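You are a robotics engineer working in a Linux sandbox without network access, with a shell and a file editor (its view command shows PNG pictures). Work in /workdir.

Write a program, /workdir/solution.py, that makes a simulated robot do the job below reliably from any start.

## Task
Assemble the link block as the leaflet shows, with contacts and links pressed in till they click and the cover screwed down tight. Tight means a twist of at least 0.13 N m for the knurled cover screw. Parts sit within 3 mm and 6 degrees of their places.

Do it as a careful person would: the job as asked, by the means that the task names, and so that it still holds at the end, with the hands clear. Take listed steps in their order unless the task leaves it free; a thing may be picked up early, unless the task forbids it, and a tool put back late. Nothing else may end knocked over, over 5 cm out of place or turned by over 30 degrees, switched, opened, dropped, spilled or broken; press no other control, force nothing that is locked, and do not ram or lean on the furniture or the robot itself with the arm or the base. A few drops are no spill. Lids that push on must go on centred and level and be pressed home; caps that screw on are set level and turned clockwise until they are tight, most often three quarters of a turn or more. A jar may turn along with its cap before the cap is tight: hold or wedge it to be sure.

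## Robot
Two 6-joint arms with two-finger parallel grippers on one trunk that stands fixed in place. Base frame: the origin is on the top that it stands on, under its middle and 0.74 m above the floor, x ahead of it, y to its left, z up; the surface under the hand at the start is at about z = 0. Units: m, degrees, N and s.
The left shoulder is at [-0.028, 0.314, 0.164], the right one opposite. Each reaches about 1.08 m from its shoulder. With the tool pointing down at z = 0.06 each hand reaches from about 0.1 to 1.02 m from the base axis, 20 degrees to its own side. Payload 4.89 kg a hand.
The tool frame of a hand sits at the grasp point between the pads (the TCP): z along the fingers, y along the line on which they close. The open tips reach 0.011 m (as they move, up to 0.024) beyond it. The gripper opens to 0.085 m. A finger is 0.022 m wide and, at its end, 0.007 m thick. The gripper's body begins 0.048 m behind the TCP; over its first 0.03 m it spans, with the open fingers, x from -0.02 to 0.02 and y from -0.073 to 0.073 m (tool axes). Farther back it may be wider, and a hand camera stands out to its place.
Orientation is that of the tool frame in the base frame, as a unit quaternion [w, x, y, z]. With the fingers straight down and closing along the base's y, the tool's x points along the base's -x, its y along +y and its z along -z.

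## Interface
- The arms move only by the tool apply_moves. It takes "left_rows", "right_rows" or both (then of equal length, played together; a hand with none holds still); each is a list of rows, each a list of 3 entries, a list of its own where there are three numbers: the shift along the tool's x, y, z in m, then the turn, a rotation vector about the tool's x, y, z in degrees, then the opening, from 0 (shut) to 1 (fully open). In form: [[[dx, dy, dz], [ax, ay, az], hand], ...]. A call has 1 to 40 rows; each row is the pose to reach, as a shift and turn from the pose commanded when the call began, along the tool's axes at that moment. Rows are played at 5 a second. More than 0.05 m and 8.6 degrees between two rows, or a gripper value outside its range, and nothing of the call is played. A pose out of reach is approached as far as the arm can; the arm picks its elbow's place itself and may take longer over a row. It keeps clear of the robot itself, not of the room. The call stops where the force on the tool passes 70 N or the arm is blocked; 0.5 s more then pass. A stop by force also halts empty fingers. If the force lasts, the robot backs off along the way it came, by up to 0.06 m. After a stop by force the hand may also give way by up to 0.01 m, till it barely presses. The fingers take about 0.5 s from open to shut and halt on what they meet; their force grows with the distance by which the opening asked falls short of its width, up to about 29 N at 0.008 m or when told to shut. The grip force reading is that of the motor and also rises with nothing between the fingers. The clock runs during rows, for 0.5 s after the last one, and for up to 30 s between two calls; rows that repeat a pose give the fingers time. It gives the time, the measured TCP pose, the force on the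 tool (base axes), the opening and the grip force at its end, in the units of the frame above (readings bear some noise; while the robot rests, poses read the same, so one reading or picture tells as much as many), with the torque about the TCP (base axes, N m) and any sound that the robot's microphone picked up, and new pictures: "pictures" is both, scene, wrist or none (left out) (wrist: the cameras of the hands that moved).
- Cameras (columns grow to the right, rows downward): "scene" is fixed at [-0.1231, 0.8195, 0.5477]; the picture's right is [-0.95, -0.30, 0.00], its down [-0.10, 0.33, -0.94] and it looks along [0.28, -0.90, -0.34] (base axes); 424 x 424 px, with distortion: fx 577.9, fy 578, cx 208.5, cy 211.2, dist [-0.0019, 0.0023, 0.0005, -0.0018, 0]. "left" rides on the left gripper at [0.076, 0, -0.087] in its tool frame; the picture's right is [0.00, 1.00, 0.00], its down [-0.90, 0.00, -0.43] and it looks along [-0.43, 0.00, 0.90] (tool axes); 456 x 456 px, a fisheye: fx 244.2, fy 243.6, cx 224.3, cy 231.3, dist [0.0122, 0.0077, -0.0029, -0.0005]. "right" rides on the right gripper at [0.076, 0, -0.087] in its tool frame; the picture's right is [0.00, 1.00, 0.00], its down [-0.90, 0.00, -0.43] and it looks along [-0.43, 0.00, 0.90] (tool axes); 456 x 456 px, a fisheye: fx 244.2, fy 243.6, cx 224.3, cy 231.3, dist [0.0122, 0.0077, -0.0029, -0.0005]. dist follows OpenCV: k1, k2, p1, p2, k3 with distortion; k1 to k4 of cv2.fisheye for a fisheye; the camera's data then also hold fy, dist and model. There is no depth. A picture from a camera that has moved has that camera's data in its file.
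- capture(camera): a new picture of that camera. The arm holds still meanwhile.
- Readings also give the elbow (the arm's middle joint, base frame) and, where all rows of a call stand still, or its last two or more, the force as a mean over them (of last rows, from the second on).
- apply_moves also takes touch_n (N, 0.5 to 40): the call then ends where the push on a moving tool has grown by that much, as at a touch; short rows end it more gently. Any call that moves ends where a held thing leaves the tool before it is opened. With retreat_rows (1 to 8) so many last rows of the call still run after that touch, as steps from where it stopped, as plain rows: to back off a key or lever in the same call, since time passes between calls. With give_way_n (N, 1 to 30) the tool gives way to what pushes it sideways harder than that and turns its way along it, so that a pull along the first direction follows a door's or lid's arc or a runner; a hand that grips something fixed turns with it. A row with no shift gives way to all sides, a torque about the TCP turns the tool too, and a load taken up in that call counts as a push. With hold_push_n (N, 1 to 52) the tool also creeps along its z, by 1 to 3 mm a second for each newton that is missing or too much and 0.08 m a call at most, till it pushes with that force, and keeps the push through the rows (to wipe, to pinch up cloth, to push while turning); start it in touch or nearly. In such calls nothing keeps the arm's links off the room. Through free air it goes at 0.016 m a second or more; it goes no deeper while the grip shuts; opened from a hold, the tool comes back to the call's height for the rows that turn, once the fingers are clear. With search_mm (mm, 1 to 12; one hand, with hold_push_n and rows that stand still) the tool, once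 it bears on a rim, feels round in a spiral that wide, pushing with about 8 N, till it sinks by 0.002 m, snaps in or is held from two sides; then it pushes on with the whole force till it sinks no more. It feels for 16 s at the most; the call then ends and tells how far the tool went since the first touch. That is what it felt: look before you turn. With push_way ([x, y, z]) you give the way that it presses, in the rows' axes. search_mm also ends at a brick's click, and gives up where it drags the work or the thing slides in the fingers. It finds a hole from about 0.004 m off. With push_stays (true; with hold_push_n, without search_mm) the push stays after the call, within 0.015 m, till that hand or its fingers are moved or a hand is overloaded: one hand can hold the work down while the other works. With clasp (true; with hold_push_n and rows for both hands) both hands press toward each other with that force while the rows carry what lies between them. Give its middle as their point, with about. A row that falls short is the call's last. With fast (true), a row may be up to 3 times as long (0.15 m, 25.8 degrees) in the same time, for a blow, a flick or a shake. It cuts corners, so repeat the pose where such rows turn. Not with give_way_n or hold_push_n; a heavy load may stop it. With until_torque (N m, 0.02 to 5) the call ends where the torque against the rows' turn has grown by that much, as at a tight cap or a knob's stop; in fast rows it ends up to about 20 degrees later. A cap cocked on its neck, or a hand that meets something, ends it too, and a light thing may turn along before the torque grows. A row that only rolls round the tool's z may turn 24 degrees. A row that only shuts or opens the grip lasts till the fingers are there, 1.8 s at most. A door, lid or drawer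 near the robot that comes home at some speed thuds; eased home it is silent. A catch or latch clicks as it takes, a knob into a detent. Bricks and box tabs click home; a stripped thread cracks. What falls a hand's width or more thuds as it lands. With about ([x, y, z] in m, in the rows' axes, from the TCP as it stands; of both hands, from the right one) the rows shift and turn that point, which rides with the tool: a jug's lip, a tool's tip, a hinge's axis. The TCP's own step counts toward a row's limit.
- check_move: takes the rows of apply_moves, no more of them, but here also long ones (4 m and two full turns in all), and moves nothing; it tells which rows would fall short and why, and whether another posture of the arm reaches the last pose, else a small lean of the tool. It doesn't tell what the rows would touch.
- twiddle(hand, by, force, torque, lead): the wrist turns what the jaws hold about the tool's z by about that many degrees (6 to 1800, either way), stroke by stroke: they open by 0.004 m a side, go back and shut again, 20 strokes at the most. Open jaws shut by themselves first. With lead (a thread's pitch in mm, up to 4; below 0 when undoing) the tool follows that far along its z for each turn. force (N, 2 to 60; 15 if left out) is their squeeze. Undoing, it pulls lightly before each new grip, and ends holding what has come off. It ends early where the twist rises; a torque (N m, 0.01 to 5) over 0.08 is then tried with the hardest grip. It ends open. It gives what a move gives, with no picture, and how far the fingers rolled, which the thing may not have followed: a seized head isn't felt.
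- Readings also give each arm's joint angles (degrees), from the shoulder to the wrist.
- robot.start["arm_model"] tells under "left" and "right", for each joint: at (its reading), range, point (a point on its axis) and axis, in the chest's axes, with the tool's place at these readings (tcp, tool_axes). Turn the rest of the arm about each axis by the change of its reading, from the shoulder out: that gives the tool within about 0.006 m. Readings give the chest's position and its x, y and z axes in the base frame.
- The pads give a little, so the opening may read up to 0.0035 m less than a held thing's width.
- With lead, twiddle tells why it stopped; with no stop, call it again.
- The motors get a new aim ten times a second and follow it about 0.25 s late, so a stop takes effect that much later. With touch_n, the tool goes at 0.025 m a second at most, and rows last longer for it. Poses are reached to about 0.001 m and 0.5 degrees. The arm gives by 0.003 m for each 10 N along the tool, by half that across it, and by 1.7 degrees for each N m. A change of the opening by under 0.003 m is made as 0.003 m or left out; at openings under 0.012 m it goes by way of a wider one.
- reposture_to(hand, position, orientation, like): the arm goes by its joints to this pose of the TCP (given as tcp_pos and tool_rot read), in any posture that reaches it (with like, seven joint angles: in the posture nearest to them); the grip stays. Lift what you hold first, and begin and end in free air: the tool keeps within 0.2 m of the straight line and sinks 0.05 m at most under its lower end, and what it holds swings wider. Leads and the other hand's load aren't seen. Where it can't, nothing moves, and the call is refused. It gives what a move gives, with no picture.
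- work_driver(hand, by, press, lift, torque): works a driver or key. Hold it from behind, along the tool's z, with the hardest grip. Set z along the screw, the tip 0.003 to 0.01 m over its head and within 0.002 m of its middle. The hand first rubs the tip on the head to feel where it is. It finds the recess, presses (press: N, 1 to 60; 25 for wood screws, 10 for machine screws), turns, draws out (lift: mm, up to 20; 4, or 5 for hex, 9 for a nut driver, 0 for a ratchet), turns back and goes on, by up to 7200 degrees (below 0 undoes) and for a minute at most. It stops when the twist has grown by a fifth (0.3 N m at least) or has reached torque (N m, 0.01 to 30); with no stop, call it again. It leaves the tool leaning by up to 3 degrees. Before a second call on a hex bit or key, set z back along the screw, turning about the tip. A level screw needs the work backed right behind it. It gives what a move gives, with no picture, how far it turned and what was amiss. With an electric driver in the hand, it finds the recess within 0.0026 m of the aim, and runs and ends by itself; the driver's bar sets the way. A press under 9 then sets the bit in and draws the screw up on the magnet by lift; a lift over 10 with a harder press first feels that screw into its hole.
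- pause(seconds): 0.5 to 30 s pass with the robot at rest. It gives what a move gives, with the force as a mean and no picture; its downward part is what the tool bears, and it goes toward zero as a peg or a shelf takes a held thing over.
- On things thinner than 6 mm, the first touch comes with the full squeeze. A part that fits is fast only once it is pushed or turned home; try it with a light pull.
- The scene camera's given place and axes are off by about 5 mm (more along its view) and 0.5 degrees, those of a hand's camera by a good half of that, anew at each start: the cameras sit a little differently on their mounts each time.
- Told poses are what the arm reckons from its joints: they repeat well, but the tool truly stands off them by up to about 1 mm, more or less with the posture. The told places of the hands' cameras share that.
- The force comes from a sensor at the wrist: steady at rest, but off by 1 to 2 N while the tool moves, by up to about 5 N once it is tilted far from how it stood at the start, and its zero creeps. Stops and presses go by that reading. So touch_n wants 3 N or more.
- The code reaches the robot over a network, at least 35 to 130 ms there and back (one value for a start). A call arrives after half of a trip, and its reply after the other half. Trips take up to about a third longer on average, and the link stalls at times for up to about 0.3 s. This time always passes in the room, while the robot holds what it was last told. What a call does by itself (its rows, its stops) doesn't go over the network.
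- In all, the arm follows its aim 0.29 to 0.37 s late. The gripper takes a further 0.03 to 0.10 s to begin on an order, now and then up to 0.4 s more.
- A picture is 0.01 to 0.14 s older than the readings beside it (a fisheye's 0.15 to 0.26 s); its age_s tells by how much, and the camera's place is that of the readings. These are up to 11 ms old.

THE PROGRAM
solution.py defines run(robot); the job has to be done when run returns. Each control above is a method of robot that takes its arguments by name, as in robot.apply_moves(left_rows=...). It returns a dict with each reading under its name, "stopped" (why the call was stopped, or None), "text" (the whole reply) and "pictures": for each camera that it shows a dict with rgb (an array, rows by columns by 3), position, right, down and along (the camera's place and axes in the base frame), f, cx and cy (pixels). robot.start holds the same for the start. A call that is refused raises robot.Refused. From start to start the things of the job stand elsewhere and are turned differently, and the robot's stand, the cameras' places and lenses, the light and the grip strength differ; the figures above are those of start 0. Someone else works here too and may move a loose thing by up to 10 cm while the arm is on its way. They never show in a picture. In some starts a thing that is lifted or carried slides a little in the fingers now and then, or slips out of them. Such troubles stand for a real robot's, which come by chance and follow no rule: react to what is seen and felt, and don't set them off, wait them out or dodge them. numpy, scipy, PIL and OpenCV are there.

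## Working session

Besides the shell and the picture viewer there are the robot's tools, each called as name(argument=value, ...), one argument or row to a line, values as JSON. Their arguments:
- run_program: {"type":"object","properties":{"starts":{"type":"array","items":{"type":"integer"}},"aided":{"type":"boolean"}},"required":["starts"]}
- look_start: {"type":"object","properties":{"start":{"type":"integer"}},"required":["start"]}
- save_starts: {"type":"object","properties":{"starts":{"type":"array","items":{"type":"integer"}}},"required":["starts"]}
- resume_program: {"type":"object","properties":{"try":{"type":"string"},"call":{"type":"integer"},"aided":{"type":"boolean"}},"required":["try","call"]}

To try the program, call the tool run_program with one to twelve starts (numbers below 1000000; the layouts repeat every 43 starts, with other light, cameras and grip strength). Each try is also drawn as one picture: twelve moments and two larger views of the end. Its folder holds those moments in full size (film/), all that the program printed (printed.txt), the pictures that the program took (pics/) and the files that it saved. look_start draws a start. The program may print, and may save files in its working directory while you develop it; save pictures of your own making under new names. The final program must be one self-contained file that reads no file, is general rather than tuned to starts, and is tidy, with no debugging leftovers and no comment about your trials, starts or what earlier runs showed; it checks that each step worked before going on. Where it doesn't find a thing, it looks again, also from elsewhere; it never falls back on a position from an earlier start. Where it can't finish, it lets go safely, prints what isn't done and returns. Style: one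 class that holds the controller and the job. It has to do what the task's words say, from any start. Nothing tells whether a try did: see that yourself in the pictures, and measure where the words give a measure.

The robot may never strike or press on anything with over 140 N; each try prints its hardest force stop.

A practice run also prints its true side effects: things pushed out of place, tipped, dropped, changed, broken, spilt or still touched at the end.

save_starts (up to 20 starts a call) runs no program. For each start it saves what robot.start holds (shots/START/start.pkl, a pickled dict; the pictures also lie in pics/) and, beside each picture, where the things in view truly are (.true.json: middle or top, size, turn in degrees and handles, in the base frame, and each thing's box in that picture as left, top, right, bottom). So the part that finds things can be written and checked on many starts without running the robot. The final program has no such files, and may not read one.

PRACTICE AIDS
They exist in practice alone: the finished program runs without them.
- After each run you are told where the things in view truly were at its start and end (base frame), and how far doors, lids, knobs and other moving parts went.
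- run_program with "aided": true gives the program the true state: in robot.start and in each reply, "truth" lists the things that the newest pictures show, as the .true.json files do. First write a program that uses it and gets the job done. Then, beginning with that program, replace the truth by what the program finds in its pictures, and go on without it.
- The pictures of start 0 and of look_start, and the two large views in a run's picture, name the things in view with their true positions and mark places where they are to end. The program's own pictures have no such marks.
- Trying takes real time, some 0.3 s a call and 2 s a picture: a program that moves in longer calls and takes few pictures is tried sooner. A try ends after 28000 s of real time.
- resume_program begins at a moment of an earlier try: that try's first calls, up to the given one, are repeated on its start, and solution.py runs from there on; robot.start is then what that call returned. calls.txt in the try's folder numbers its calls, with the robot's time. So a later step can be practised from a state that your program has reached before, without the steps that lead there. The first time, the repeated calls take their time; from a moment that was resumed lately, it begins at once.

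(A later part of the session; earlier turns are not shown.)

```bash
cd /workdir && sed -n 330,800p dev/final.py
```

```text
        points, outward, pixels, kind = points[shown], outward[shown], pixels[shown], kind[shown]
        along = self.project(camera, points + np.cross(outward, [0, 0, 1e-4])) - pixels
        along /= np.linalg.norm(along, axis=1, keepdims=True)
        normal = along[:, ::-1] * [-1, 1]
        normal *= np.sign((normal * (self.project(camera, points + outward * 1e-4) - pixels)).sum(1))[:, None]
        across = pixels[:, None] + np.arange(-reach - 2, reach + 2.01, 0.25)[:, None] * normal[:, None]
        colour = sum(self.colours(camera, across + k * along[:, None]) for k in (-1.2, 0, 1.2)) / 3
        level = (colour * CHANNELS[kind][:, None]).sum(2)
        before, after = level[:, :-16], level[:, 16:]
        ridge = 2 * level[:, 8:-8] - np.maximum(before, after) - (before + after) / 2
        strength = np.where((kind == LINE)[:, None], ridge, level[:, 12:-4] - level[:, 4:-12])
        return model[shown], pixels, normal, strength

    def edges(self, camera, model, pose, reach):
        """The picture's edges next to the model's: points, pixels, normals, and how many were sought."""
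        found = self.profiles(camera, model, pose, reach)
        if found is None:
            return None
        model, pixels, normal, strength = found
        peak = strength.argmax(1)
        inner = np.clip(peak, 1, strength.shape[1] - 2)
        a, b, c = (strength[np.arange(len(peak)), inner + k] for k in (-1, 0, 1))
        offset = (inner + np.clip(0.5 * (a - c) / np.minimum(a - 2 * b + c, -1e-9), -1, 1)) / 4 - reach
        clear = (peak == inner) & (b > 0.035)
        if clear.sum() < 15:
            return None
        return model[clear], (pixels + offset[:, None] * normal)[clear], normal[clear], (model[:, 3:5] ** 2).sum(0)

    def misfit(self, camera, edges, pose):
        return ((self.project(camera, self.placed(edges[0], pose)) - edges[1]) * edges[2]).sum(1)

    def fit(self, name, pose):
        """Fits a thing's edges to the newest picture; gives its pose and the share that agree."""
        camera, model, pose = self.camera(), self.models[name], np.array(pose, float)
        height = pose[2]
        grid = np.stack(np.meshgrid(*[np.linspace(-1, 1, n) for n in (17, 17, 1, 9)]), -1).reshape(-1, 4)
        for span in np.array([[0.008, 0.008, 0, 4], [0.002, 0.002, 0, 1]]):
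            found = self.profiles(camera, model, pose, 20)
            if found is None:
                return pose, 0
            votes = np.clip(found[3] / 0.1, 0, 1) ** 2 / 2 + np.clip(found[3] / 0.5, 0, 1)
            votes = cv2.GaussianBlur(votes, (0, 0), span[0] * 300, sigmaY=0.01)
            slopes = np.stack([self.misfit(camera, found, pose + d / 100) * 100 for d in np.diag(span)])
            index = np.clip(np.rint((grid @ slopes + 20) * 4).astype(int), 0, votes.shape[1] - 1)
            pose += grid[votes[np.arange(len(votes)), index].sum(1).argmax()] * span
        for reach in (2, 1.5):
            found = self.edges(camera, model, pose, reach)
            if found is None:
                return pose, 0
            stiffness = 1e4 if name == 'cover' else 1000
            pose = least_squares(lambda p: np.r_[self.misfit(camera, found, p), [(p[2] - height) * stiffness] * 4],
                                 pose, loss='cauchy', f_scale=0.4, x_scale=[1e-3, 1e-3, 1e-3, 1]).x
        agree = np.abs(self.misfit(camera, found, pose)) < 0.8
        return pose, min((found[0][agree, 3:5] ** 2).sum(0) / (found[3] + 5))

    def search(self, name):
        """Looks for a thing all over the newest picture."""
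        colour, size, z, gap = OUTLINES[name]
        image, shown, xy = self.top_view(np.array([0.32, -0.22, z + self.raised[name]]), (0.56, 0.8), 0.0025)
        disc = cv2.getStructuringElement(cv2.MORPH_ELLIPSE, (int(gap / 0.0025),) * 2)
        patches = cv2.morphologyEx(np.where(shown, self.likeness(image, colour), -1), cv2.MORPH_CLOSE, disc) * shown
        fits = [self.fit(name, [*xy[i, j], self.level + self.raised[name], yaw + flip])
                for i, j, yaw, score in self.rectangles(patches, size, 0.0025, 0.008, 2)
                for flip in ((0, 180) if name == 'link tray' else (0,)) if score > 0.1]
        pose, share = max(fits, key=lambda f: f[1], default=(None, 0))
        self.log('search', name, pose, share)
        return pose if share > 0.32 else None

    def find(self, name):
        """Finds a thing anew, from one overview after another."""
        for overview in OVERVIEWS:
            self.travel(overview)
            if self.grey is None:
                image, shown, _ = self.top_view(np.array([0.3, -0.2, 0]), (0.36, 0.6), 0.004)
                light = image[shown].mean(1)
                self.grey = np.median(image[shown][light > np.median(light)], 0)
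            pose = self.search(name)
            if pose is not None:
                self.poses[name] = pose
                return
        raise RuntimeError(f'the {name} was not found')

    def confirm(self, name):
        """Measures a thing in the newest picture; false if it has moved and had to be found anew."""
        known = self.poses[name]
        pose, share = self.fit(name, [*known[:2], self.level + self.raised[name], known[3]])
        self.log('confirm', name, pose, share)
        if share < 0.22 or np.abs(pose - known)[:2].max() > 0.005 or abs(pose[3] - known[3]) > 3:
            self.find(name)
            return False
        self.poses[name] = pose
        return True

    def spot(self, name, at, z, yaw=0, lean=0):
        """The hand pose over a place on a thing."""
        pose = self.poses[name]
        return np.r_[pose[:2] + self.turn(pose[3]) @ at, pose[2] + z, pose[3] + yaw, lean]

    def hover(self, name, at, z, yaw=0, lean=0, height=CLEAR):
        """Hovers over a place on a thing until the thing is seen to be there."""
        if name not in self.poses:
            self.find(name)
        for _ in range(5):
            self.travel(self.spot(name, at, z, yaw, lean), height=height)
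            if self.confirm(name):
                return
        raise RuntimeError(f'the {name} could not be made out from close by')

    def under_camera(self, at, yaw, lean=0, short=0):
        """The place for the fingertips that brings the camera over a place, less so much."""
        offset = (self.attitude(yaw, lean) @ CAMERA)[:2]
        return at - offset * (1 - short / np.linalg.norm(offset))

    def calibrate(self):
        """Finds how the camera sits on the hand, from views of the base on several sides."""
        for _ in range(3):
            self.find('base')
            views = []
            for yaw, lean, z, short in ((0, 0, 0.11, 0.03), (-180, 0, 0.11, 0.03), (-180, 25, 0.14, 0.12),
                                        (-90, 20, 0.11, 0.1), (0, -20, 0.11, 0)):
                self.travel(self.spot('base', self.under_camera((0, 0), yaw, lean, short), z, yaw, lean), height=z)
                pose = self.search('base')
                edges = pose is not None and self.edges(self.camera(), self.models['base'], pose, 1.5)
                if edges:
                    views.append((self.picture, edges))
            if len(views) < 4:
                continue

            def misfits(x):
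                return [self.misfit(self.camera(picture, x[:6]), edges, x[6:]) for picture, edges in views]

            scale = np.array([0.006] * 3 + [0.6] * 3 + [1, 1, 0.003, 1000])
            x = np.r_[self.mount, self.poses['base']]
            for tolerance in (10, 0.4):
                x = least_squares(lambda x: np.concatenate(misfits(x) + [x / scale]), x, loss='cauchy',
                                  f_scale=tolerance, x_scale=[1e-3] * 3 + [1] * 3 + [1e-3] * 3 + [1]).x
            self.log('calibrate', x, [np.median(np.abs(m)) for m in misfits(x)])
            if max(np.median(np.abs(m)) for m in misfits(x)) < 0.7:
                self.mount, self.poses['base'], self.level = x[:6], x[6:], x[8]
                return
        raise RuntimeError('the camera could not be calibrated on the base')

    def fill(self, at, size):
        """Drops the edges of the base that a part now hides."""
        model = self.models['base']
        self.models['base'] = model[(np.abs(model[:, :2] - at) > np.array(size) / 2).any(1) | (model[:, 5] != HOLE)]

    def log(self, *a):
        pass

    # -------------------------------------------------------------- handling

    def take(self, goal, width, opening, slack=0.0018):
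        """Lowers the open hand from its hover, grips a thing of that width and lifts it."""
        self.opening['left'] = opening
        self.move(np.r_[goal[:2], self.here()[2], goal[3:]])
        blocked = self.lower(goal[2], 6) and self.here()[2] > goal[2] + 0.003
        if blocked or abs(self.fingers(0) - width) > min(slack, width / 2):
            self.fingers(opening)
            raise LookupError('the fingers missed it')
        self.held = goal, opening
        self.feel([0, 0, 0.02], 15)
        self.rise()

    def release(self, opening):
        self.held = None
        self.fingers(opening)

    def insert(self, goal, depth, force):
        """Lowers the held part into a place so deep, feeling for the way in; tells whether it is in."""
        self.move(goal + [0, 0, depth + SLIDE, 0, 0], step=0.02)
        for _ in range(2):
            self.lower(goal[2] - 0.006, min(force, 8), 0.003)
            if self.here()[2] < goal[2] + 0.005:
                break
        caught = False
        if self.here()[2] > goal[2] + depth / 2:
            caught = 'it sank' in (self.play([[[0, 0, 0], [0, 0, 0], 0]] * 3, hold_push_n=max(force, 9), search_mm=6,
                                             push_way=(self.tool()[1].T @ [0, 0, -1]).tolist()) or '')
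        self.log('insert', self.here() - goal, self.clicked, caught)
        return self.here()[2] < goal[2] + (SLIDE if caught else depth / 2)

    def lay_down(self, goal, opening):
        """Lowers the held part until it rests on something, and lets go."""
        self.travel(goal + [0, 0, 0.04, 0, 0], look=False)
        self.lower(goal[2] - 0.006, 4, 0.003)
        self.release(opening)

    def put_back(self):
        """Sets the held part down where it was taken from."""
        goal, opening = self.held
        self.travel(goal + [0, 0, 0.04, 0, 0], look=False)
        self.insert(goal, 0.008, 5)
        self.release(opening)
        self.rise()

    def install(self, name, at, z, yaw, lean, depth, force, view):
        """Carries the held part to its place on a thing and lets go of it there."""
        for _ in range(3):
            self.hover(name, np.add(at, view[:2]), view[2], yaw, lean)
            goal = self.spot(name, at, z, yaw, lean)
            self.move(np.r_[goal[:2], self.here()[2], goal[3:]])
            if self.insert(goal, depth, force):
                return self.release(self.held[1])
            self.rise()
        self.put_back()
        raise LookupError('it does not go in')

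    def press(self, at, top, force):
        """Presses on a part of the block with shut fingertips; gives how far it stands proud."""
        goal = self.spot('base', at, top, -90)
        above = goal + [0, 0, 0.016, 0, 0]
        self.rise(above[2])
        self.opening['left'] = 0
        self.move(above)
        self.lower(goal[2] - 0.014, force, 0.002)
        proud = self.here()[2] - goal[2]
        self.log('press', proud, self.clicked)
        self.move(above, step=0.01)
        return proud

    def click_home(self, part):
        top = FEET[part.kind][1] + SHAPES[part.kind][-1][3]
        for force in (30, 40):
            proud = self.press(part.place, top, force)
            if self.clicked and proud < 0.0025:
                break
        if abs(proud) > 0.0028:
            raise LookupError('it is not home')

    # --------------------------------------------- a part that has gone astray

    @staticmethod
    def corners(kind):
        """The corners of each solid of a shape, eight round for a round one."""
        angles = np.radians(np.arange(22.5, 360, 45))
        outlines = np.array([[-1, -1], [-1, 1], [1, 1], [1, -1]] * 2), 1.04 * np.c_[np.cos(angles), np.sin(angles)]
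        return np.array([[(*(point * (x, y) / 2), z) for point in outlines[shape] for z in (bottom, top)]
                         for x, y, bottom, top, shape in SHAPES[kind]])

    def frame(self, name, at=(0, 0), z=0, yaw=0):
        """The axes and origin of a shape that stands upright on a thing."""
        spot = self.spot(name, at, z, yaw)
        return Rotation.from_euler('z', spot[3], degrees=True).as_matrix(), spot[:3]

    def solids(self, kind, frame):
        return list(self.corners(kind) @ frame[0].T + frame[1])

    def things(self, *names):
        return [solid for name in names for solid in self.solids(name, self.frame(name))]

    def seats(self, part):
        """A part's frames in its tray and in the block."""
        in_tray, in_block = FEET[part.kind]
        return self.frame(part.tray, part.slot, in_tray), self.frame('base', part.place, in_block)

    def standing(self, but):
        """The solids of the right arm's foot, the cover, the posts and all parts but one."""
        return sum([self.solids('post', self.frame('base', at)) for at in POSTS]
                   + [self.solids(part.kind, self.seats(part)[part.fitted]) for part in self.parts if part is not but],
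                   self.things('cover', 'right arm'))

    def bounds(self):
        """How far the kit reaches ahead and to the left."""
        return self.things('base')[0][:, 0].max() + 0.01, self.things('contact tray')[0][:, 1].max()

    @staticmethod
    def paint(image, outlines, value):
        """Fills the hull of each set of (row, column) points."""
        for points in outlines:
            hull = cv2.convexHull(np.rint(points[:, ::-1] * 16).astype(np.int32))
            cv2.fillConvexPoly(image, hull, value, shift=4)
        return image

    def relief(self, solids):
        """A function that gives the height of bench, trays, base and these solids under any points."""
        heights, corner = np.full((1000, 1100), self.level, np.float32), np.array([-0.1, -0.7])
        solids = solids + self.things('base', 'contact tray', 'link tray', 'stand')
        for solid in sorted(solids, key=lambda solid: solid[:, 2].max()):
            self.paint(heights, [(solid[:, :2] - corner) * 1000], float(solid[:, 2].max()))

        def height(points):
            cells = np.clip(np.rint((points[..., :2] - corner) * 1000).astype(int), 0, (999, 1099))
            return heights[cells[..., 0], cells[..., 1]]
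        return height

    def evidence(self, part, centre, size, cell):
        """Where the newest picture shows the part's colours (1), shows others (-1) or may hide it (0).

        Also gives a function that finds points in that map, and the map's x, y."""
        image, shown, xy = self.top_view(np.r_[centre[:2], TRAY_TOP], size, cell)
        eye = self.camera()['place']

        def cells(points):
            spread = (eye[2] - TRAY_TOP) / (eye[2] - points[..., 2:])
            return (eye[:2] + (points[..., :2] - eye[:2]) * spread - xy[0, 0]) / cell

        def covered(solids, margin):
            mask = self.paint(np.zeros(shown.shape, np.uint8), map(cells, solids), 1)
            return cv2.dilate(mask, np.ones((2 * round(margin / cell) + 1,) * 2)) > 0

        image = cv2.GaussianBlur(image, (0, 0), 0.7)
        light = image.mean(-1)
        shown &= ~covered(self.standing(part), 3 * cell)
        if part.kind == 'barrier':
            tint = np.ptp(np.log(np.maximum(image, 0) + 0.04), axis=-1)
            kit = covered(self.things('base', 'contact tray', 'link tray'), 0.002)
            bench = np.float32(shown & ~kit)
            kit = cv2.erode(np.uint8(kit), np.ones((2 * round(0.004 / cell) + 1,) * 2))
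            level = np.log(np.maximum(light, 0.05)).astype(np.float32)
            around = [cv2.GaussianBlur(layer, (0, 0), 0.02 / cell) + 1e-6 for layer in (level * bench, bench)]
            score = np.where(kit, light * 10 - 2, (level - around[0] / around[1]) * 14 - 1.1)
            score = np.clip(np.minimum(2 - tint * 10, score), -1, 1) * (kit + 0.45 * bench)
        else:
            score = np.maximum(self.likeness(image, 'metal'), np.clip(light * 10 - 14.5, -1, 1))
            if part.kind == 'contact':
                score = cv2.morphologyEx(score, cv2.MORPH_CLOSE, np.ones((int(0.005 / cell),) * 2))
            if part.kind == 'link':
                off_base = ~covered(self.things('base'), 0.003)
                score = np.maximum(score, np.minimum(self.likeness(image, 'blue'), off_base))
        return (score * shown).astype(np.float32), cells, xy

    def settle(self, part, views, guess):
        """Fits a part's silhouette to several views; gives its frame and how well it fits."""
        middle = np.array([0, 0, SHAPES[part.kind][-1][3] / 2])
        corners = self.corners(part.kind) - middle
        area = np.ptp(corners, axis=1)[:, 0] @ np.ptp(corners, axis=1)[:, 2] / FINE ** 2
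        ground = self.relief([])

        def covers(score, outlines):
            return cv2.sumElems(score * self.paint(np.zeros(score.shape, np.uint8), outlines, 1))[0] / area

        def rate(poses):
            axes = Rotation.from_rotvec(poses[:, 3:]).as_matrix()
            points = np.einsum('nij,skj->nski', axes, corners) + poses[:, None, None, :3]
            floor = ground(points)
            gap = (points[..., 2] - floor).min((1, 2))
            for _, seat in self.seats(part):
                seated = np.linalg.norm((poses[:, :3] - axes @ middle - seat)[:, :2], axis=1) < 0.006
                gap = np.where(seated, np.minimum(points[..., 2].min((1, 2)) - seat[2], np.maximum(gap, 0)), gap)
            points[..., 2] = np.maximum(points[..., 2], floor)
            match = np.mean([[covers(score, outlines) for outlines in cells(points)] for score, cells, _ in views], 0)
            flat = np.exp((np.abs(axes[:, 2]).max(1) - 1) / 0.005)
            return match - 0.08 * np.tanh(np.abs(gap) / 0.004) + 15 * np.minimum(gap, 0) + 0.05 * flat

        places = np.c_[self.random.uniform(-0.025, 0.025, (8000, 2)) + guess, self.random.uniform(0, 0.08, 8000)]
        support = sum(cv2.remap(cv2.GaussianBlur(np.maximum(score, 0), (0, 0), middle[2] / 2 / FINE),
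                                *cells(places[None]).astype(np.float32).T[::-1], cv2.INTER_LINEAR)
                      for score, cells, _ in views)
        poses = np.c_[self.random.normal(0, 0.005, (3000, 3)) + places[support.argmax()],
                      Rotation.random(3000, self.random).as_rotvec()]
        scores = rate(poses)
        for count, size in zip(np.geomspace(100, 4, 30).astype(int), np.geomspace(1, 0.05, 30)):
            steps = self.random.normal(0, size, (count * 14, 6)) * (self.random.random((count * 14, 6)) < 0.5)
            steps[::14] = 0
            poses = np.repeat(poses[np.argsort(-scores)[:count]], 14, 0)
            turns = Rotation.from_rotvec(poses[:, 3:]) * Rotation.from_rotvec(steps[:, 3:] * 0.5)
            poses = np.c_[poses[:, :3] + steps[:, :3] * 0.005, turns.as_rotvec()]
            scores = rate(poses).reshape(count, 14)
            poses, scores = poses.reshape(count, 14, 6)[np.arange(count), scores.argmax(1)], scores.max(1)
        best = poses[scores.argmax()]
        axes = Rotation.from_rotvec(best[3:]).as_matrix()
        points = corners @ axes.T + best[:3]
        return (axes, best[:3] - axes @ middle), np.mean([covers(np.clip(score * 2.5, -1, 1), cells(points))
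                                                          for score, cells, _ in views])

    def look_at(self, spot, offset, z):
        """Takes a picture of a spot, with the camera as near to that offset from it as it can be."""
        view = np.r_[self.under_camera(spot + offset, -90, 20), z, -90, 20]
        view[:2] = np.clip(view[:2], (0.1, self.wall + 0.045), (self.bounds()[0], 0.1))
        for _ in range(8):
            if self.reaches(view + [0, 0, 0.02, 0, 0], view):
                break
            view[:2] += (HUB[:2] - view[:2]) / 6
        self.travel(view, height=min(z, CLEAR))

    def locate(self, part, near):
        """Finds a part wherever it lies, trying what is nearest first."""
        self.opening['left'] = 0
        size = (2 * np.abs(self.corners(part.kind)).max() + 0.06,) * 2
        tried = []
        for overview in [None] + OVERVIEWS:
            if overview:
                self.travel(overview)
            else:
                self.look_at(near, (0, 0.06), 0.17)
            score, _, xy = self.evidence(part, (0.32, -0.22), (0.6, 0.72), 0.0015)
            patches = cv2.morphologyEx((score > 0).astype(np.uint8), cv2.MORPH_OPEN, np.ones((3, 3)))
            _, _, stats, middles = cv2.connectedComponentsWithStats(patches)
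            spots = [xy[int(row), int(column)] for (column, row), area in zip(middles[1:], stats[1:, 4]) if area > 30]
            spots = [spot for spot in spots if all(np.linalg.norm(spot - other) > 0.02 for other in tried)]
            for spot in sorted(spots, key=lambda spot: np.linalg.norm(spot - near))[:2]:
                views = []
                for offset in ((-0.11, 0.04), (0, 0.13), (0.11, 0.04)):
                    self.look_at(spot, offset, 0.11)
                    views.append(self.evidence(part, spot, size, FINE))
                frame, match = self.settle(part, views, spot)
                self.log('locate', spot, frame[1], frame[0][:, 2], frame[0][:, 0], match)
                if match > 0.28:
                    return frame
                tried.append(spot)
        raise RuntimeError(f'a {part.kind} that went astray was not found')

    @staticmethod
    def retraction(width):
        """How far the fingertips stand back when they are so far apart."""
        return 0.0128 * (max(width - 0.012, 0) / 0.073) ** 2

    def hand_points(self, width):
        """Points on the outside of the hand as it opens from a grip so wide: tool axes, from the fingertips."""
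        side, end, points = width / 2, self.retraction(width), []
        for xs, ys, backs, pitch in (((-0.011, 0.011), (side + 0.001, side + 0.012), (end, end + 0.007), 0.003),
                                     ((-0.011, 0.011), (side + 0.001, side + 0.02), (end + 0.007, 0.04), 0.004),
                                     ((-0.02, 0.02), (side, side + 0.035), (0.04, 0.06), 0.005),
                                     ((-0.02, 0.02), (0, 0.073), (0.06, 0.102), 0.006),
                                     ((-0.04, 0.04), (0, 0.04), (0.102, 0.3), 0.01),
                                     ((0.06, 0.092), (0, 0.016), (0.104, 0.14), 0.006)):
            grid = np.stack(np.meshgrid(*[np.linspace(a, b, int((b - a) / pitch) + 2) for a, b in (xs, ys, backs)],
                                        indexing='ij'), -1)
            points += [face.reshape(-1, 3) * (1, sign, -1) for face in (grid[0], grid[-1], grid[:, :, 0])
                       for sign in (1, -1)]
        return np.vstack(points)

    def forearm_height(self, pose):
        """How low the forearm's end comes; it dips when the wrist leans toward the shoulder."""
        along = self.attitude(*pose[3:])[:, 2]
        wrist = pose[:3] - 0.266 * along
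        outward = wrist[:2] - self.shoulders['left']
        return wrist[2] - 0.1 * np.sin(np.arctan2(along[:2] @ outward / np.linalg.norm(outward), -along[2])) - 0.06

    def clearance(self, part, width, own=(), lying=None):
        """A function that tells how much higher a hand pose has to be to touch nothing.

        Beyond the kit, only the room about a part that lies there counts as free."""
        height, points = self.relief(self.standing(part) + list(own)), self.hand_points(width)
        margins = 0.0007 - 0.04 * (points[:, 2] + self.retraction(width))
        tallest = max(0.075, 0.048 + self.raised['cover'])
        ahead, left = self.bounds()
        if lying is not None:
            ahead, left = np.maximum((ahead, left), np.vstack(self.solids(part.kind, lying)).max(0)[:2] + 0.025)

        def shortfall(pose):
            world = points @ self.attitude(*pose[3:]).T + pose[:3]
            x, y, z = world.T
            beyond = np.maximum.reduce([(x - ahead) * 2, (y < self.wall + 0.002) * 0.5, (y > left) * 0.09])
            floor = np.maximum(height(world), np.where(beyond > 0, beyond, -1))
            return max((floor + margins - z).max(), tallest - self.forearm_height(pose), 0)
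        return shortfall

    def grips(self, part, frame):
        """Clear ways to grip a part as it lies, and how each would hold it once the fingers have squared it."""
        axes, origin = frame
        if part.kind == 'screw' and abs(axes[2, 2]) < 0.95:
            axes = axes @ Rotation.from_euler('z', np.arctan2(-axes[2, 0], axes[2, 1])).as_matrix()
        grips, skews = [], (0, 22, -22, 45, -45)[:5 if part.kind == 'screw' else 3]
        for (way, width, bottom, top, girth), skew in product(HOLDS[part.kind], skews):
            closing = axes @ way
            yaw = np.degrees(np.arctan2(-closing[0], closing[1])) + skew
            squaring = Rotation.align_vectors([self.attitude(yaw, 0)[:, 1]], [closing])[0]
            span = width * np.cos(squaring.magnitude()) + girth * np.sin(squaring.magnitude())
            if abs(closing[2]) > 0.55 or span > 0.08:
                continue
            held = squaring.as_matrix() @ axes
            foot = origin + (axes - held)[:, 2] * (bottom + top) / 2
            line = foot + np.outer(np.linspace(bottom, top, 15), held[:, 2])
            wider = [solid for solid in self.solids(part.kind, frame) if np.ptp(solid @ closing) > width + 0.003]
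            shortfall, end = self.clearance(part, max(span, width), wider, frame), self.retraction(width)
            stations = np.arange(bottom - 0.004, top + 0.005, 0.004) if top > bottom else [top]
            for flip, lean, z in product((0, 180), range(-50, 46, 5), stations):
                tool = self.attitude(yaw + flip, lean)
                pose = np.r_[foot + held[:, 2] * z + tool[:, 2] * (end + 0.004), (yaw + flip + 225) % 360 - 225, lean]
```

```bash
cd /workdir && sed -n 800,1250p dev/final.py
```

```text
                pose = np.r_[foot + held[:, 2] * z + tool[:, 2] * (end + 0.004), (yaw + flip + 225) % 360 - 225, lean]
                pose[2] += shortfall(pose)
                x, _, along = ((line - pose[:3]) @ tool).T
                inside = np.clip(np.minimum(0.011 - np.abs(x), -along - end) / 0.003, 0, 1)
                firmness = min(inside.mean() * max(top - bottom, 0.008) / 0.01, 1)
                if firmness > 0.3:
                    grips.append(SimpleNamespace(pose=pose, width=width, opening=min((span + 0.01) / 0.085, 1),
                                                 merit=firmness - squaring.magnitude() - lean ** 2 / 20000,
                                                 skew=skew, axes=tool.T @ held, foot=tool.T @ (foot - pose[:3])))
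        return grips

    def transfers(self, part, grips, targets, allowance):
        """Grips that can bring a part to within so much above one of these frames, best first, with the end pose."""
        options, shortfalls = [], {}
        for grip, (target, origin) in product(grips, targets):
            tool = target @ grip.axes.T
            lean = np.degrees(np.arctan2(-tool[2, 0], -tool[2, 2]))
            if abs(tool[2, 1]) < 0.05 and -55 < lean < 50:
                yaw = (np.degrees(np.arctan2(-tool[0, 1], tool[1, 1])) + 225) % 360 - 225
                end = np.r_[origin - tool @ grip.foot, yaw, np.clip(lean, -50, 45)]
                merit = grip.merit - lean ** 2 / 20000 - abs(yaw - grip.pose[3]) / 2000 + min(target[2, 2], 0)
                options.append((merit - part.misses.count(grip.width) / 2 + self.random.normal(0, 0.03), grip, end))
        for _, grip, end in sorted(options, key=lambda option: -option[0]):
            if grip.width not in shortfalls:
                shortfalls[grip.width] = self.clearance(part, grip.width)
            lift = shortfalls[grip.width](end)
            if lift <= allowance:
                yield grip, end + [0, 0, lift, 0, 0]

    def approach(self, pose):
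        """Waypoints from the hub to above a hand pose; the hand turns while it is upright."""
        return [np.r_[HUB, pose[3], 0], np.r_[pose[:2], HUB[2], pose[3:]]]

    def reachable(self, transfers):
        """The first of these transfers that the arm can make."""
        known = {}
        for grip, end in transfers:
            opening = 1 if grip.opening > 0.5 else 0.5
            for goal in (grip.pose, end):
                key = (opening, *np.round(goal[:2] / 0.01), *np.round(goal[3:] / 5))
                if key not in known:
                    if opening != self.opening['left']:
                        self.fingers(opening)
                    known[key] = self.reaches(*self.approach(goal), goal, goal + [0, 0, 0.05, 0, 0])
                if not known[key]:
                    break
            else:
                return grip, end
        return None

    def resting_frames(self, part):
        """Sets of frames for a part laid on the contact tray; a barrier has to jut out over an edge."""
        places = [((0.086, 0), 0), ((-0.086, 0), 180)] + [((x, y), 90 * np.sign(y)) for y in (-0.058, 0.058)
                                                          for x in (-0.03, 0.03)]
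        if part.kind != 'barrier':
            y = 0 if part.kind == 'contact' else -0.015
            places = [((0.04, y), 180), ((-0.04, y), 0)] + [(np.multiply(at, 0.75), yaw) for at, yaw in places]
        for at, yaw in places:
            axes, middle = self.frame('contact tray', at, TRAY_TOP, yaw)
            frames, tilts = [], (90, 110, 180) if part.kind == 'screw' else (90, 110)
            for tilt, roll in product(tilts, range(90, 450, {'screw': 45, 'contact': 90}.get(part.kind, 180))):
                lying = axes @ Rotation.from_euler('YZ', [tilt, roll], degrees=True).as_matrix()
                frames.append((lying, middle - axes[:, 0] * SHAPES[part.kind][-1][3] / 2
                               - [0, 0, (self.corners(part.kind) @ lying[2]).min()]))
            yield frames

    def vacated(self, part):
        """The parts of this one's kind whose slots are free, itself among them."""
        return [other for other in self.parts if other.kind == part.kind and (other.fitted or other is part)]

    def plan(self, part, frame):
        """A transfer that stands a part in a free slot, or else one that lays it where that can be done next."""
        upright = [self.frame(part.tray, other.slot, FEET[part.kind][0], yaw) for other in self.vacated(part)
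                   for yaw in range(0, 360, 30 if SHAPES[part.kind][0][4] else 180)]

        def to_slot(grips):
            return self.reachable(self.transfers(part, [grip for grip in grips if not grip.skew], upright,
                                                 TRAY_TOP - FEET[part.kind][0] - 0.005))

        grips = self.grips(part, frame)
        transfer = to_slot(grips)
        if transfer:
            return *transfer, True
        for frames in self.resting_frames(part):
            transfer = self.reachable(self.transfers(part, grips, frames, 0.005))
            if transfer and to_slot(self.grips(part, frames[0])):
                return *transfer, False
        raise RuntimeError(f'a {part.kind} lies where the hand cannot take it')

    def transfer(self, part, frame):
        """Takes a part as it lies and sets it down in a slot or on the way there."""
        self.opening['left'] = 0.5
        self.move(np.r_[HUB, -45, 0])
        grip, end, upright = self.plan(part, frame)
        self.log('plan', grip.pose, grip.width, grip.skew, grip.merit, end, upright)
        self.opening['left'] = grip.opening
        for waypoint in self.approach(grip.pose):
            self.move(waypoint)
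        part.misses.append(grip.width)
        self.take(grip.pose, grip.width, grip.opening, 0.005)
        part.misses.clear()
        for waypoint in self.approach(grip.pose)[::-1] + self.approach(end):
            self.move(waypoint)
        if upright:
            self.insert(end, 0.008, 4)
            self.release(grip.opening)
        else:
            self.lay_down(end, grip.opening)

    def retrieve(self, part, may_stay, regrip):
        """Stands a part that went astray in a slot again; true if it may stay in the block and stands there."""
        near = self.here()[:2]
        self.rise()
        self.survey()
        for _ in range(7):
            self.hover(part.tray, part.slot, CLEAR, -90, 20)
            axes, origin = self.locate(part, near)
            if part.kind == 'barrier' and axes[2, 2] < 0:
                axes, origin = axes * (1, -1, -1), origin + axes[:, 2] * SHAPES['barrier'][0][3]
            nearest = min(self.vacated(part), key=lambda other: np.linalg.norm(self.seats(other)[0][1] - origin))
            part.slot, nearest.slot = nearest.slot, part.slot
            in_tray, in_block = [axes[2, 2] > np.cos(np.radians(tilt)) and np.linalg.norm((origin - seat)[:2]) < 0.005
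                                 and origin[2] < seat[2] + proud
                                 for (_, seat), tilt, proud in zip(self.seats(part), (10, 13), (0.0045, 0.008))]
            if not regrip and (in_tray or in_block and may_stay):
                return not in_tray
            regrip = False
            try:
                self.transfer(part, (axes, origin))
            except LookupError:
                self.held = None
            near = self.here()[:2]
            self.rise(HUB[2])
            self.move(self.approach(self.here())[0])
        raise RuntimeError(f'a {part.kind} could not be stood in a slot again')

    # ------------------------------------------------------------------- job

    def survey(self):
        """Finds the things of the kit, or makes sure that they are still where they were."""
        self.travel(OVERVIEWS[0])
        for name in OUTLINES:
            pose, known = self.search(name), self.poses.get(name)
            if pose is None and known is None:
                self.find(name)
            elif pose is not None and (known is None or np.abs(pose - known)[:2].max() > 0.003):
                self.poses[name] = pose
        if not self.raised['cover']:
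            self.poses['stand'] = self.poses['cover'].copy()

    def find_wall(self):
        """Finds the wall behind the link tray by the shadow at its foot; the tray's edge if none shows."""
        edge = self.things('link tray')[0][:, 1].min()
        behind = np.array([self.poses['link tray'][0], edge - 0.035, self.level])
        image, _, xy = self.top_view(behind, (0.36, 0.07), 0.001)
        light = np.log(np.maximum(image.mean(-1), 0.05))
        steps = np.median(light[:, 4:] - light[:, :-4], 0)
        self.wall = xy[0, steps.argmax() + 2, 1] if steps.max() > 0.08 else edge
        self.log('wall', self.wall, steps.max())

    def prepare(self):
        self.move((0.38, 0.06, 0.25, 0, 0))
        for place in ((0.3, -0.27, 0.38), (0.3, -0.2, 0.64), (0.13, -0.07, 0.62)):
            self.move((*place, 0, 0), hand='right')
        self.calibrate()
        self.survey()
        self.find_wall()

    def fit_parts(self, kind, bring, secure):
        """Brings each part of a kind to the block and secures it, fetching it back if it goes astray."""
        for part in [part for part in self.parts if part.kind == kind and not part.fitted]:
            placed = False
            for attempt in range(9):
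                try:
                    if not placed:
                        self.clicked = False
                        bring(part)
                        placed = True
                    secure(part)
                    break
                except LookupError as trouble:
                    print(f'A {kind} needs another go: {trouble}.')
                    self.held = None
                    placed = self.retrieve(part, may_stay=not placed, regrip=attempt % 3 == 2)
            else:
                raise RuntimeError(f'a {kind} could not be fitted')
            part.fitted = True
            self.press_again()

    def press_again(self):
        """Presses contacts and links home once more if something was heard to pop out."""
        for _ in range(2):
            if self.popped and not self.raised['cover']:
                self.popped = False
                fitted = [part for part in self.parts if part.fitted]
                for part in [part for part in fitted if part.kind == 'link'] or fitted:
                    self.hover('base', part.place, 0.1, -90)
                    self.press(part.place, FEET[part.kind][1] + SHAPES[part.kind][-1][3], 36)

    def bring_contact(self, part):
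        self.opening['left'] = 0.3
        self.hover('contact tray', self.under_camera(part.slot, -90), 0.07, -90, height=0.11)
        image, _, xy = self.top_view(self.spot('contact tray', part.slot, 0.044), (0.04, 0.04), 0.0003)
        glint = cv2.morphologyEx(image[..., 0], cv2.MORPH_OPEN, np.ones((5, 5))) / np.median(image[..., 0])
        metal = np.maximum(self.likeness(image, 'brass'), np.clip(glint * 4 - 7, -1, 1))
        i, j, yaw, score = self.rectangles(metal, (0.0132, 0.0165), 0.0003, 0.002, 1)[0]
        self.log('contact', xy[i, j], yaw, score, xy[i, j] - self.spot('contact tray', part.slot, 0)[:2])
        tray = self.poses['contact tray']
        at, yaw = (xy[i, j] - tray[:2]) @ self.turn(tray[3]), yaw - 90 - tray[3]
        if score < 0.45 or np.linalg.norm(at - part.slot) > 0.007:
            raise LookupError('it does not stand in its hole')
        self.hover('contact tray', at, 0.06, yaw, height=0.06)
        self.take(self.spot('contact tray', at, 0.027, yaw), 0.013, 0.3)
        self.install('base', part.place, 0.034, -90, 0, 0.02, 17, (0, 0, 0.09))

    def secure_contact(self, part):
        self.click_home(part)
        self.fill(part.place, (0.02, 0.022))

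    def fit_contacts(self):
        self.fit_parts('contact', self.bring_contact, self.secure_contact)

    def slide_tray(self):
        """Draws the link tray away from the right arm's foot if the links are out of reach there."""
        for shift in np.arange(0, 0.041, 0.005):
            poses = [self.spot('link tray', slot, z, -90, 20) + [shift - 0.008, 0, 0, 0, 0]
                     for slot in LINK_SLOTS for z in (0.08, 0.025, 0.08)]
            if self.reaches(*poses):
                break
        self.log('slide', shift)
        if shift:
            self.opening['left'] = 0.17
            self.hover('link tray', BARRIER_SLOTS[1], 0.07)
            self.move(self.spot('link tray', BARRIER_SLOTS[1], 0.06))
            self.lower(self.level + 0.023, 8)
            self.fingers(0)
            self.feel([shift, 0, 0], 12, 0.003)
            self.fingers(0.17)
            self.poses['link tray'][0] += shift

    def sort_links(self):
        """Tells by the handles' colours which link stands in which slot."""
        for at in ((0.02, 0.046), (-0.03, 0.06), (0.05, 0.08)):
            self.hover('link tray', at, CLEAR, -90, 10)
            handles = [self.top_view(self.spot('link tray', slot, 0.036), (0.012, 0.006), 0.001,
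                                     self.poses['link tray'][3])[0] for slot in LINK_SLOTS]
            shares = np.array([[self.likeness(handle, colour).mean() for handle in handles] for colour in PHASES])
            self.log('colours', shares)
            phases, slots = linear_sum_assignment(-shares)
            if (shares[phases, slots] > 0).sum() >= 2:
                for part, slot in zip([part for part in self.parts if part.kind == 'link'], slots):
                    part.slot = LINK_SLOTS[slot]
                return
        raise RuntimeError('the colours of the links could not be told')

    def pick(self, part, z, width, opening, leans):
        """Takes a part from the link tray, leaning as little as the arm's reach allows; gives the lean."""
        self.opening['left'] = opening
        self.move(np.r_[self.here()[:2], max(self.here()[2], CLEAR), self.here()[3:]], step=0.02)
        for lean in leans:
            goal = self.spot('link tray', part.slot, z, -90, lean)
            above = goal + [0, 0, CLEAR - z, 0, 0]
            if self.reaches(above, goal - [0.002, 0.002, 0, 0, 0], above + [0.005, -0.015, 0, 0, 0]):
                break
        self.hover('link tray', part.slot, 0.07, -90, lean)
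        self.take(self.spot('link tray', part.slot, z, -90, lean), width, opening)
        return lean

    def bring_link(self, part):
        lean = self.pick(part, 0.0255, 0.024, 0.42, (20, 28))
        self.install('base', part.place, 0.0615, -90, lean, 0.007, 15, (0, 0, 0.1))

    def fit_links(self):
        self.opening['left'] = 0.42
        self.hover('link tray', (0.04, 0.046), CLEAR, -90, 10)
        self.slide_tray()
        self.sort_links()
        self.fit_parts('link', self.bring_link, self.click_home)

    def bring_barrier(self, part):
        lean = self.pick(part, 0.019, 0.076, 1, (0, 10, 20))
        self.install('base', part.place, 0.038, -90, lean, 0.008, 5, (0, -0.01, 0.11))
        self.rise(0.09)

    def barrier_offsets(self):
        """How far the top of each barrier stands outward of its groove; None where there is none."""
        self.hover('base', self.under_camera((0, 0), -90), 0.09, -90, height=0.09)
        image = self.top_view(self.spot('base', (0, 0), 0.067), (0.06, 0.06), 0.0002, self.poses['base'][3])[0]
        white, offsets = np.median(image.min(-1), 0), []
        middle = len(white) // 2
        for side in (white[middle:], white[middle::-1]):
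            fall = (side[:-8] - side[8:])[75:140]
            offsets.append((fall.argmax() + 79) * 0.0002 - 0.0215 if fall.max() > 0.25 else None)
        self.log('barriers', str(offsets))
        return offsets

    def right_barriers(self, grooves):
        """Pinches the barriers upright for as long as they lean in these grooves."""
        for _ in range(14):
            offsets = self.barrier_offsets()[:len(grooves)]
            if offsets[-1] is None:
                raise LookupError('a groove has no barrier in it')
            leaning = [groove for groove, offset in zip(grooves, offsets) if abs(offset or 0) > 0.0008]
            if not leaning:
                break
            for _, y in leaning:
                self.opening['left'] = 0.17
                self.travel(self.spot('base', (0.028, y), 0.078), look=False, height=0.09)
                if not self.lower(self.spot('base', (0.028, y), 0.059)[2], 4):
                    self.fingers(0)
                    self.fingers(0.17)
                self.rise(0.09)

    def secure_barrier(self, part):
        self.right_barriers(GROOVES[:GROOVES.index(part.place) + 1])
        self.fill(part.place, (0.08, 0.008))

    def fit_barriers(self):
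        self.fit_parts('barrier', self.bring_barrier, self.secure_barrier)

    def find_knob(self):
        """Brings the camera over the cover however it lies; gives the hand pose above its knob."""
        for view in OVERVIEWS:
            for _ in range(4):
                self.travel(view)
                image, shown, xy = self.top_view(np.array([0.3, -0.25, 0.04]), (0.44, 0.6), 0.001)
                amber = np.uint8(shown & (self.likeness(image, 'amber') > 0))
                _, labels = cv2.connectedComponents(cv2.morphologyEx(amber, cv2.MORPH_OPEN, np.ones((5, 5))))
                plate = labels == np.bincount(labels.ravel(), minlength=2)[1:].argmax() + 1
                if plate.sum() < 1200:
                    break
                plate = self.paint(np.zeros_like(amber), [np.argwhere(plate)], 1) > 0
                across = np.linalg.eigh(np.cov(xy[plate].T))[1][:, 0]
                middle = np.linalg.norm(xy - xy[plate].mean(0), axis=-1) < 0.025
                darkness = cv2.GaussianBlur(np.clip(0.5 - image[..., 0], 0, 0.25) * plate, (0, 0), 5)
                knob = xy[middle][darkness[middle].argmax()]
                self.log('knob', knob, across, plate.sum())
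                if np.linalg.norm(knob - self.camera()['place'][:2]) < 0.01:
                    return np.r_[knob, CLEAR, (np.degrees(np.arctan2(*across[::-1])) + 110) % 180 - 110, 0]
                view = np.r_[self.under_camera(knob, -90), 0.15, -90, 0]
        raise RuntimeError('the cover was not found')

    def retrieve_cover(self):
        """Lays a cover that went astray on its stand again, and rights the barriers that it may have knocked."""
        self.opening['left'] = 0.45
        self.travel(self.find_knob(), look=False)
        self.lower(self.level + 0.004, 4)
        grip = self.here() + [0, 0, 0.0015, 0, 0]
        self.rise(grip[2] + 0.008)
        self.take(grip, 0.018, 0.45, 0.004)
        self.lay_down(self.spot('stand', (0, 0), 0.0275), 0.4)
        self.poses['cover'] = self.poses['stand'].copy()
        self.rise()
        self.right_barriers(GROOVES)

    def cover_lies_flat(self):
        for y in (0.05, -0.05):
            self.rise(0.1)
            self.move(self.spot('base', (0, y), 0.1, -90))
            if abs(self.press((0, y), 0.073, 5)) > 0.0023:
                return False
        return True

    def fit_cover(self):
        for attempt in range(8):
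            try:
                if attempt:
                    self.retrieve_cover()
                self.opening['left'] = 0.4
                self.hover('cover', self.under_camera((0, 0), 0, 0, 0.04), 0.09)
                self.hover('cover', (0, 0), 0.07, height=0.07)
                self.take(self.spot('cover', (0, 0), 0.0275), 0.018, 0.4)
                self.install('base', (0, 0), 0.0275 + COVER_RISE, 0, 0, 0.002, 5, (0.045, 0, CLEAR))
                if not self.cover_lies_flat():
                    raise LookupError('it does not lie flat on the posts')
                self.raised['cover'] = COVER_RISE
                self.poses['cover'] = self.poses['base'] + [0, 0, COVER_RISE, 0]
                return
            except LookupError as trouble:
                print(f'The cover needs another go: {trouble}.')
                self.held = None
        raise RuntimeError('the cover could not be fitted')

    def bring_screw(self, part):
        lean = self.pick(part, 0.0215, 0.02, 0.38, (20, 28))
        self.install('cover', part.place, 0.0375, -90, lean, 0.004, 4, (0, -0.015, 0.068))

    def twiddle(self, by, torque):
        """Turns the screw between the fingers; tells whether the twist rose."""
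        stopped = self.note(self.robot.twiddle(hand='left', by=by, force=15, lead=float(np.sign(by)), torque=torque))
        self.aim['left'] = self.tool()
        return 'twist' in (stopped or '')

    def secure_screw(self, part):
        """Turns a screw till it is tight and its head is down on the cover."""
        proud = 0.0065
        for _ in range(4):
            self.opening['left'] = 0.36
            self.hover('cover', part.place, 0.078)
            self.move(self.spot('cover', part.place, 0.053))
            self.lower(self.spot('cover', part.place, 0.0305 + min(proud, 0.0055))[2], 6)
            if abs(self.fingers(0) - 0.02) > 0.003:
                self.fingers(0.36)
                raise LookupError('it does not stand in its hole')
            tight = any(self.twiddle(900, 0.19) for _ in range(3))
            self.fingers(0.36)
            self.rise(0.11)
            self.poses['base'] = self.poses['cover'] - [0, 0, COVER_RISE, 0]
            proud = self.press(part.place, 0.086, 5)
            if tight and proud < 0.002:
                return
            if tight:
                self.fingers(0.36)
                self.lower(self.here()[2] - 0.0245 + proud, 6)
                self.twiddle(-720, 0.5)
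                self.fingers(0.36)
        raise RuntimeError('a screw does not go tight')

    def fit_screws(self):
        self.fit_parts('screw', self.bring_screw, self.secure_screw)

    def withdraw(self):
        """Sets down whatever the hand holds and takes the hand clear."""
        try:
            if self.held:
                self.put_back()
            self.travel(OVERVIEWS[0], look=False)
        except (LookupError, RuntimeError, self.robot.Refused) as trouble:
            print(f'The hand could not be taken clear: {trouble}.')

    def assemble(self):
        steps = [('finding the kit', self.prepare), ('contacts', self.fit_contacts), ('links', self.fit_links),
                 ('barriers', self.fit_barriers), ('cover', self.fit_cover), ('cover screws', self.fit_screws)]
        try:
            while steps:
                steps[0][1]()
                steps.pop(0)
            print('The link block is assembled.')
        except (LookupError, RuntimeError, self.robot.Refused) as trouble:
            print(f'Stopped, because {trouble}. Not done: {", ".join(name for name, _ in steps)}.')
        self.withdraw()


def run(robot):
    LinkBlockAssembler(robot).assemble()
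```

```bash
cd /workdir && cat dev/build.py; echo ------; cat dev/tail.py; echo ------; cat dev/entry_c.py; echo -----; cat dev/sum.py; ls runs | tail -20
```

```text
import re
s=open('/workdir/dev/final.py').read()
s=s.replace("    def log(self, *a):\n        pass\n\n","")
s='\n'.join(l for l in s.split('\n') if not l.strip().startswith('self.log('))
assert 'self.log' not in s
compile(s,'solution.py','exec')
for i,l in enumerate(s.split('\n'),1):
    if len(l)>120: print('long',i,len(l),l[:60])
open('/workdir/solution.py','w').write(s); print(len(s.split('\n')),'lines')
------


import pickle as _pk, sys as _sys, traceback as _tb
class _Spy:
    def __init__(s, robot):
        s._r = robot; s.start = dict({'arm_model': {'right': {'point': [[0.06, -0.42, 0]]}, 'left': {'point': [[0.06, 0.42, 0]]}}}, **robot.start); s.Refused = robot.Refused; s.n = 0; s.f = open('log.txt', 'w'); s.job = None
    def w(s, *a):
        def f(x):
            if isinstance(x, str): return x
            try: return np.array2string(np.asarray(x, float), precision=4, suppress_small=True, max_line_width=300).replace('\n', '')
            except Exception: return str(x)
        print(*[f(x) for x in a], file=s.f, flush=True)
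    def __getattr__(s, name):
        def call(**k):
            r = getattr(s._r, name)(**k); s.n += 1
            who = '<'.join([f.name for f in _tb.extract_stack()[::-1] if f.name not in ('call', 'play', 'run', '<module>', 'assemble', '<lambda>', '_run_code', '_run_module_as_main')][:3])
            if name == 'check_move':
                s.w(f'#{s.n} check', r['text'][:110].replace('\n', ' ')); return r
            extra = [l for l in r['text'].split('\n') if not l.startswith(('left_', 'right_', 'chest', 'time_s', 'left joints', 'right joints', 'pictures', 'hardest', 'stops so'))]
            q = r['left_tool_rot']; R = Rotation.from_quat([*q[1:], q[0]]).as_matrix(); tip = np.array(r['left_tcp_pos']) + R[:, 2] * TIP
            s.w(f"#{s.n} t{r['time_s']} {who}", (tip * 1e3).round(1), 'F', r['left_force'], 'o', r['left_opening'], r['left_finger_force'], {a: b for a, b in k.items() if 'rows' not in a and a != 'pictures'} or '',
                str(extra or '').replace('the force on the tool changed by as much as was asked', 'TOUCH').replace("; the commanded pose now lies on the row's line, as far along as the tool got", ''))
            for c, p in r.get('pictures', {}).items():
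                _pk.dump({'pic': p, 'r': {a: b for a, b in r.items() if a != 'pictures'}, 'who': who, 'mount': s.job.mount, 'grey': s.job.grey, 'level': s.job.level, 'poses': dict(s.job.poses), 'parts': s.job.parts, 'raised': s.job.raised, 'models': s.job.models}, open(f'p_{s.n:03d}.pkl', 'wb'))
            if r.get('pictures') and 'truth' in r:
                for t in r['truth']:
                    d = np.array(t['centre']) - tip
                    if np.hypot(*d[:2]) < 0.02 and d[2] > -0.035 and r['left_finger_force'] > 10 and 'base' not in t['name']:
                        s.w('      held', t['name'], (R.T @ d * 1e3).round(1), 'yaw', t['yaw'], 'tilt', t['tilt'])
            return r
        return call
def run(robot):
    spy = _Spy(robot); job = LinkBlockAssembler(spy); spy.job = job; job.log = lambda *a: spy.w('   >>', *a)
    try:
        DEV_ENTRY(job) if 'DEV_ENTRY' in globals() else job.assemble()
    except Exception:
        spy.w(_tb.format_exc()); print(_tb.format_exc()[-300:])
def _restore(j, run, n):
    import glob
    f = [f for f in sorted(glob.glob(f'/workdir/runs/{run}/p_*.pkl')) if int(f[-7:-4]) <= n][-1]
    p = _pk.load(open(f, 'rb')); j.mount, j.grey, j.level, j.poses = p['mount'], p['grey'], p['level'], p['poses']
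    j.wall = -0.536
    for k in ('parts', 'raised', 'models'):
        if k in p: setattr(j, k, p[k])
    for q in j.parts: q.misses = []
def _truth(j, name):
    j.play([[[0, 0, 0], [0, 0, 0], j.opening['left']]], pictures='wrist'); r = j.state
    return [t for t in r['truth'] if name in t['name'] and t['centre'][1] < 0.1]
------
def DEV_ENTRY(j):
    _restore(j, RUN, N)
    for p in j.parts[:11]: p.fitted = True
    rng = np.random.default_rng(SEED)
    def cov():
        T = [t for t in j.state['truth'] if 'clear cover' in t['name']]
        return T and (T[0]['centre'], T[0]['yaw'], T[0]['tilt'])
    real_take = j.take; armed = [False]
    def take(goal, width, opening, slack=0.0018):
        real_take(goal, width, opening, slack)
        if not armed[0]: return
        armed[0] = False; j.held = None
        a = j.here(); b = j.spot('base', (0.045, 0), CLEAR); u = rng.uniform(-0.2, 1.15)
        if u < 0:
            path = j.line(a * [1, 1, 0, 1, 1] + [0, 0, 0.047, 0, 0], a, 0.02, 8); j.move(path[0], step=0.02); n = rng.integers(1, len(path))
        else:
            path = j.line(a, b, 0.045, 8); n = int(u * len(path))
        rows = j.rows(path + path[-1:] * 2, 0)
        for r in rows[n:]: r[2] = 0.3
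        j.play(rows); j.opening['left'] = 0.4; j.travel(OVERVIEWS[0]); j.log('CASE', u, str(cov())); print('drop', round(u, 2), cov(), end=' ')
        raise LookupError('DROP')
    j.take = take
    for k in range(COUNT):
        armed[0] = True; j.raised['cover'] = 0; n = j.robot.n
        j.fit_cover()
        j.travel(OVERVIEWS[0]); print('  ->', cov(), j.robot.n - n)
        j.raised['cover'] = 0; j.retrieve_cover()
RUN, N, SEED, COUNT = '047_start86', 229, 1, 14
-----
"""compact summary of runs: final true errors, and notable log lines"""
import sys,glob,re,pickle,numpy as np
def rot(a): c,s=np.cos(np.radians(a)),np.sin(np.radians(a)); return np.array([[c,-s],[s,c]])
for pat in sys.argv[1:]:
  for d in sorted(glob.glob(f'/workdir/runs/{pat}')):
    L=open(d+'/log.txt').read().split('\n'); print('==',d.split('/')[-1],'|',open(d+'/printed.txt').read().strip().replace('\n',' | ').replace(' needs another go','').replace('it slipped out of the fingers','slip')[-400:])
    fs=sorted(glob.glob(d+'/p_*.pkl')); last={}; tilts=[]
    for f in fs:
        p=pickle.load(open(f,'rb')); T=p['r'].get('truth')
        if not T: continue
        b=[t for t in T if t['name']=='blue contact base']
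        if not b: continue
        b=b[0]; by=b['yaw']+90
        if 'barrier_offsets' in p['who'] or 1:
          for t in T:
            k=t['name'].split()[-1]
            if k in('contact','link','barrier','cover','screw') and t is not b:
                q=(np.array(t['centre'][:2])-b['centre'][:2])@rot(by)*1e3
                if abs(q[0])<45 and abs(q[1])<85 and t['centre'][2]<0.085:
                    key=(k,round(q[0]/22),round(q[1]/10)); last[key]=(q.round(0),round(t['centre'][2]*1e3),t['tilt'],0 if k=='screw' else round((t['yaw']-b['yaw']+90)%180-90),int(f[-7:-4]))
    want={'contact':31,'link':50,'barrier':46,'cover':79,'screw':74}; bad=[]; n=0
    nlast=int(fs[-1][-7:-4])
    for key,(q,z,t,y,i) in last.items():
        if i<nlast-60 and key[0]!='contact': continue
        n+=1
        if abs(z-want[key[0]])>1 or t>2 or abs(y)>2: bad.append(f'{key[0]}@{q} z{z} t{t} y{y} #{i}')
    print('  parts',n,'odd',bad)
    T='\n'.join(L)
    print('  press',[round(float(x)*1e3,1) for x in re.findall(r'>> press (\S+)',T)])
    print('  barr',[re.sub(r'np.float64|[()]','',re.sub(r'-?0\.0\d+|-?\d\.\d+e-\d+',lambda m:str(round(float(m[0])*1e3,1)),x)) for x in re.findall(r'>> barriers (.*)',T)])
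    print('  search',len(re.findall('search_mm',T)),'pop',len(re.findall('heard.*pop',T)),'short',re.findall(r'(#\d+) t.*out of reach',T),'minshare',min([float(x) for x in re.findall(r'>> confirm .*\] (\S+)',T)] or [0]),'locate',re.findall(r'>> locate .*\] (\S+)',T))
046_start66
046_start67
046_start68
046_start69
046_start70
046_start71
047_start72
047_start73
047_start74
047_start75
047_start76
047_start77
047_start78
047_start79
047_start80
047_start81
047_start82
047_start86
048_start86
049_start86
```

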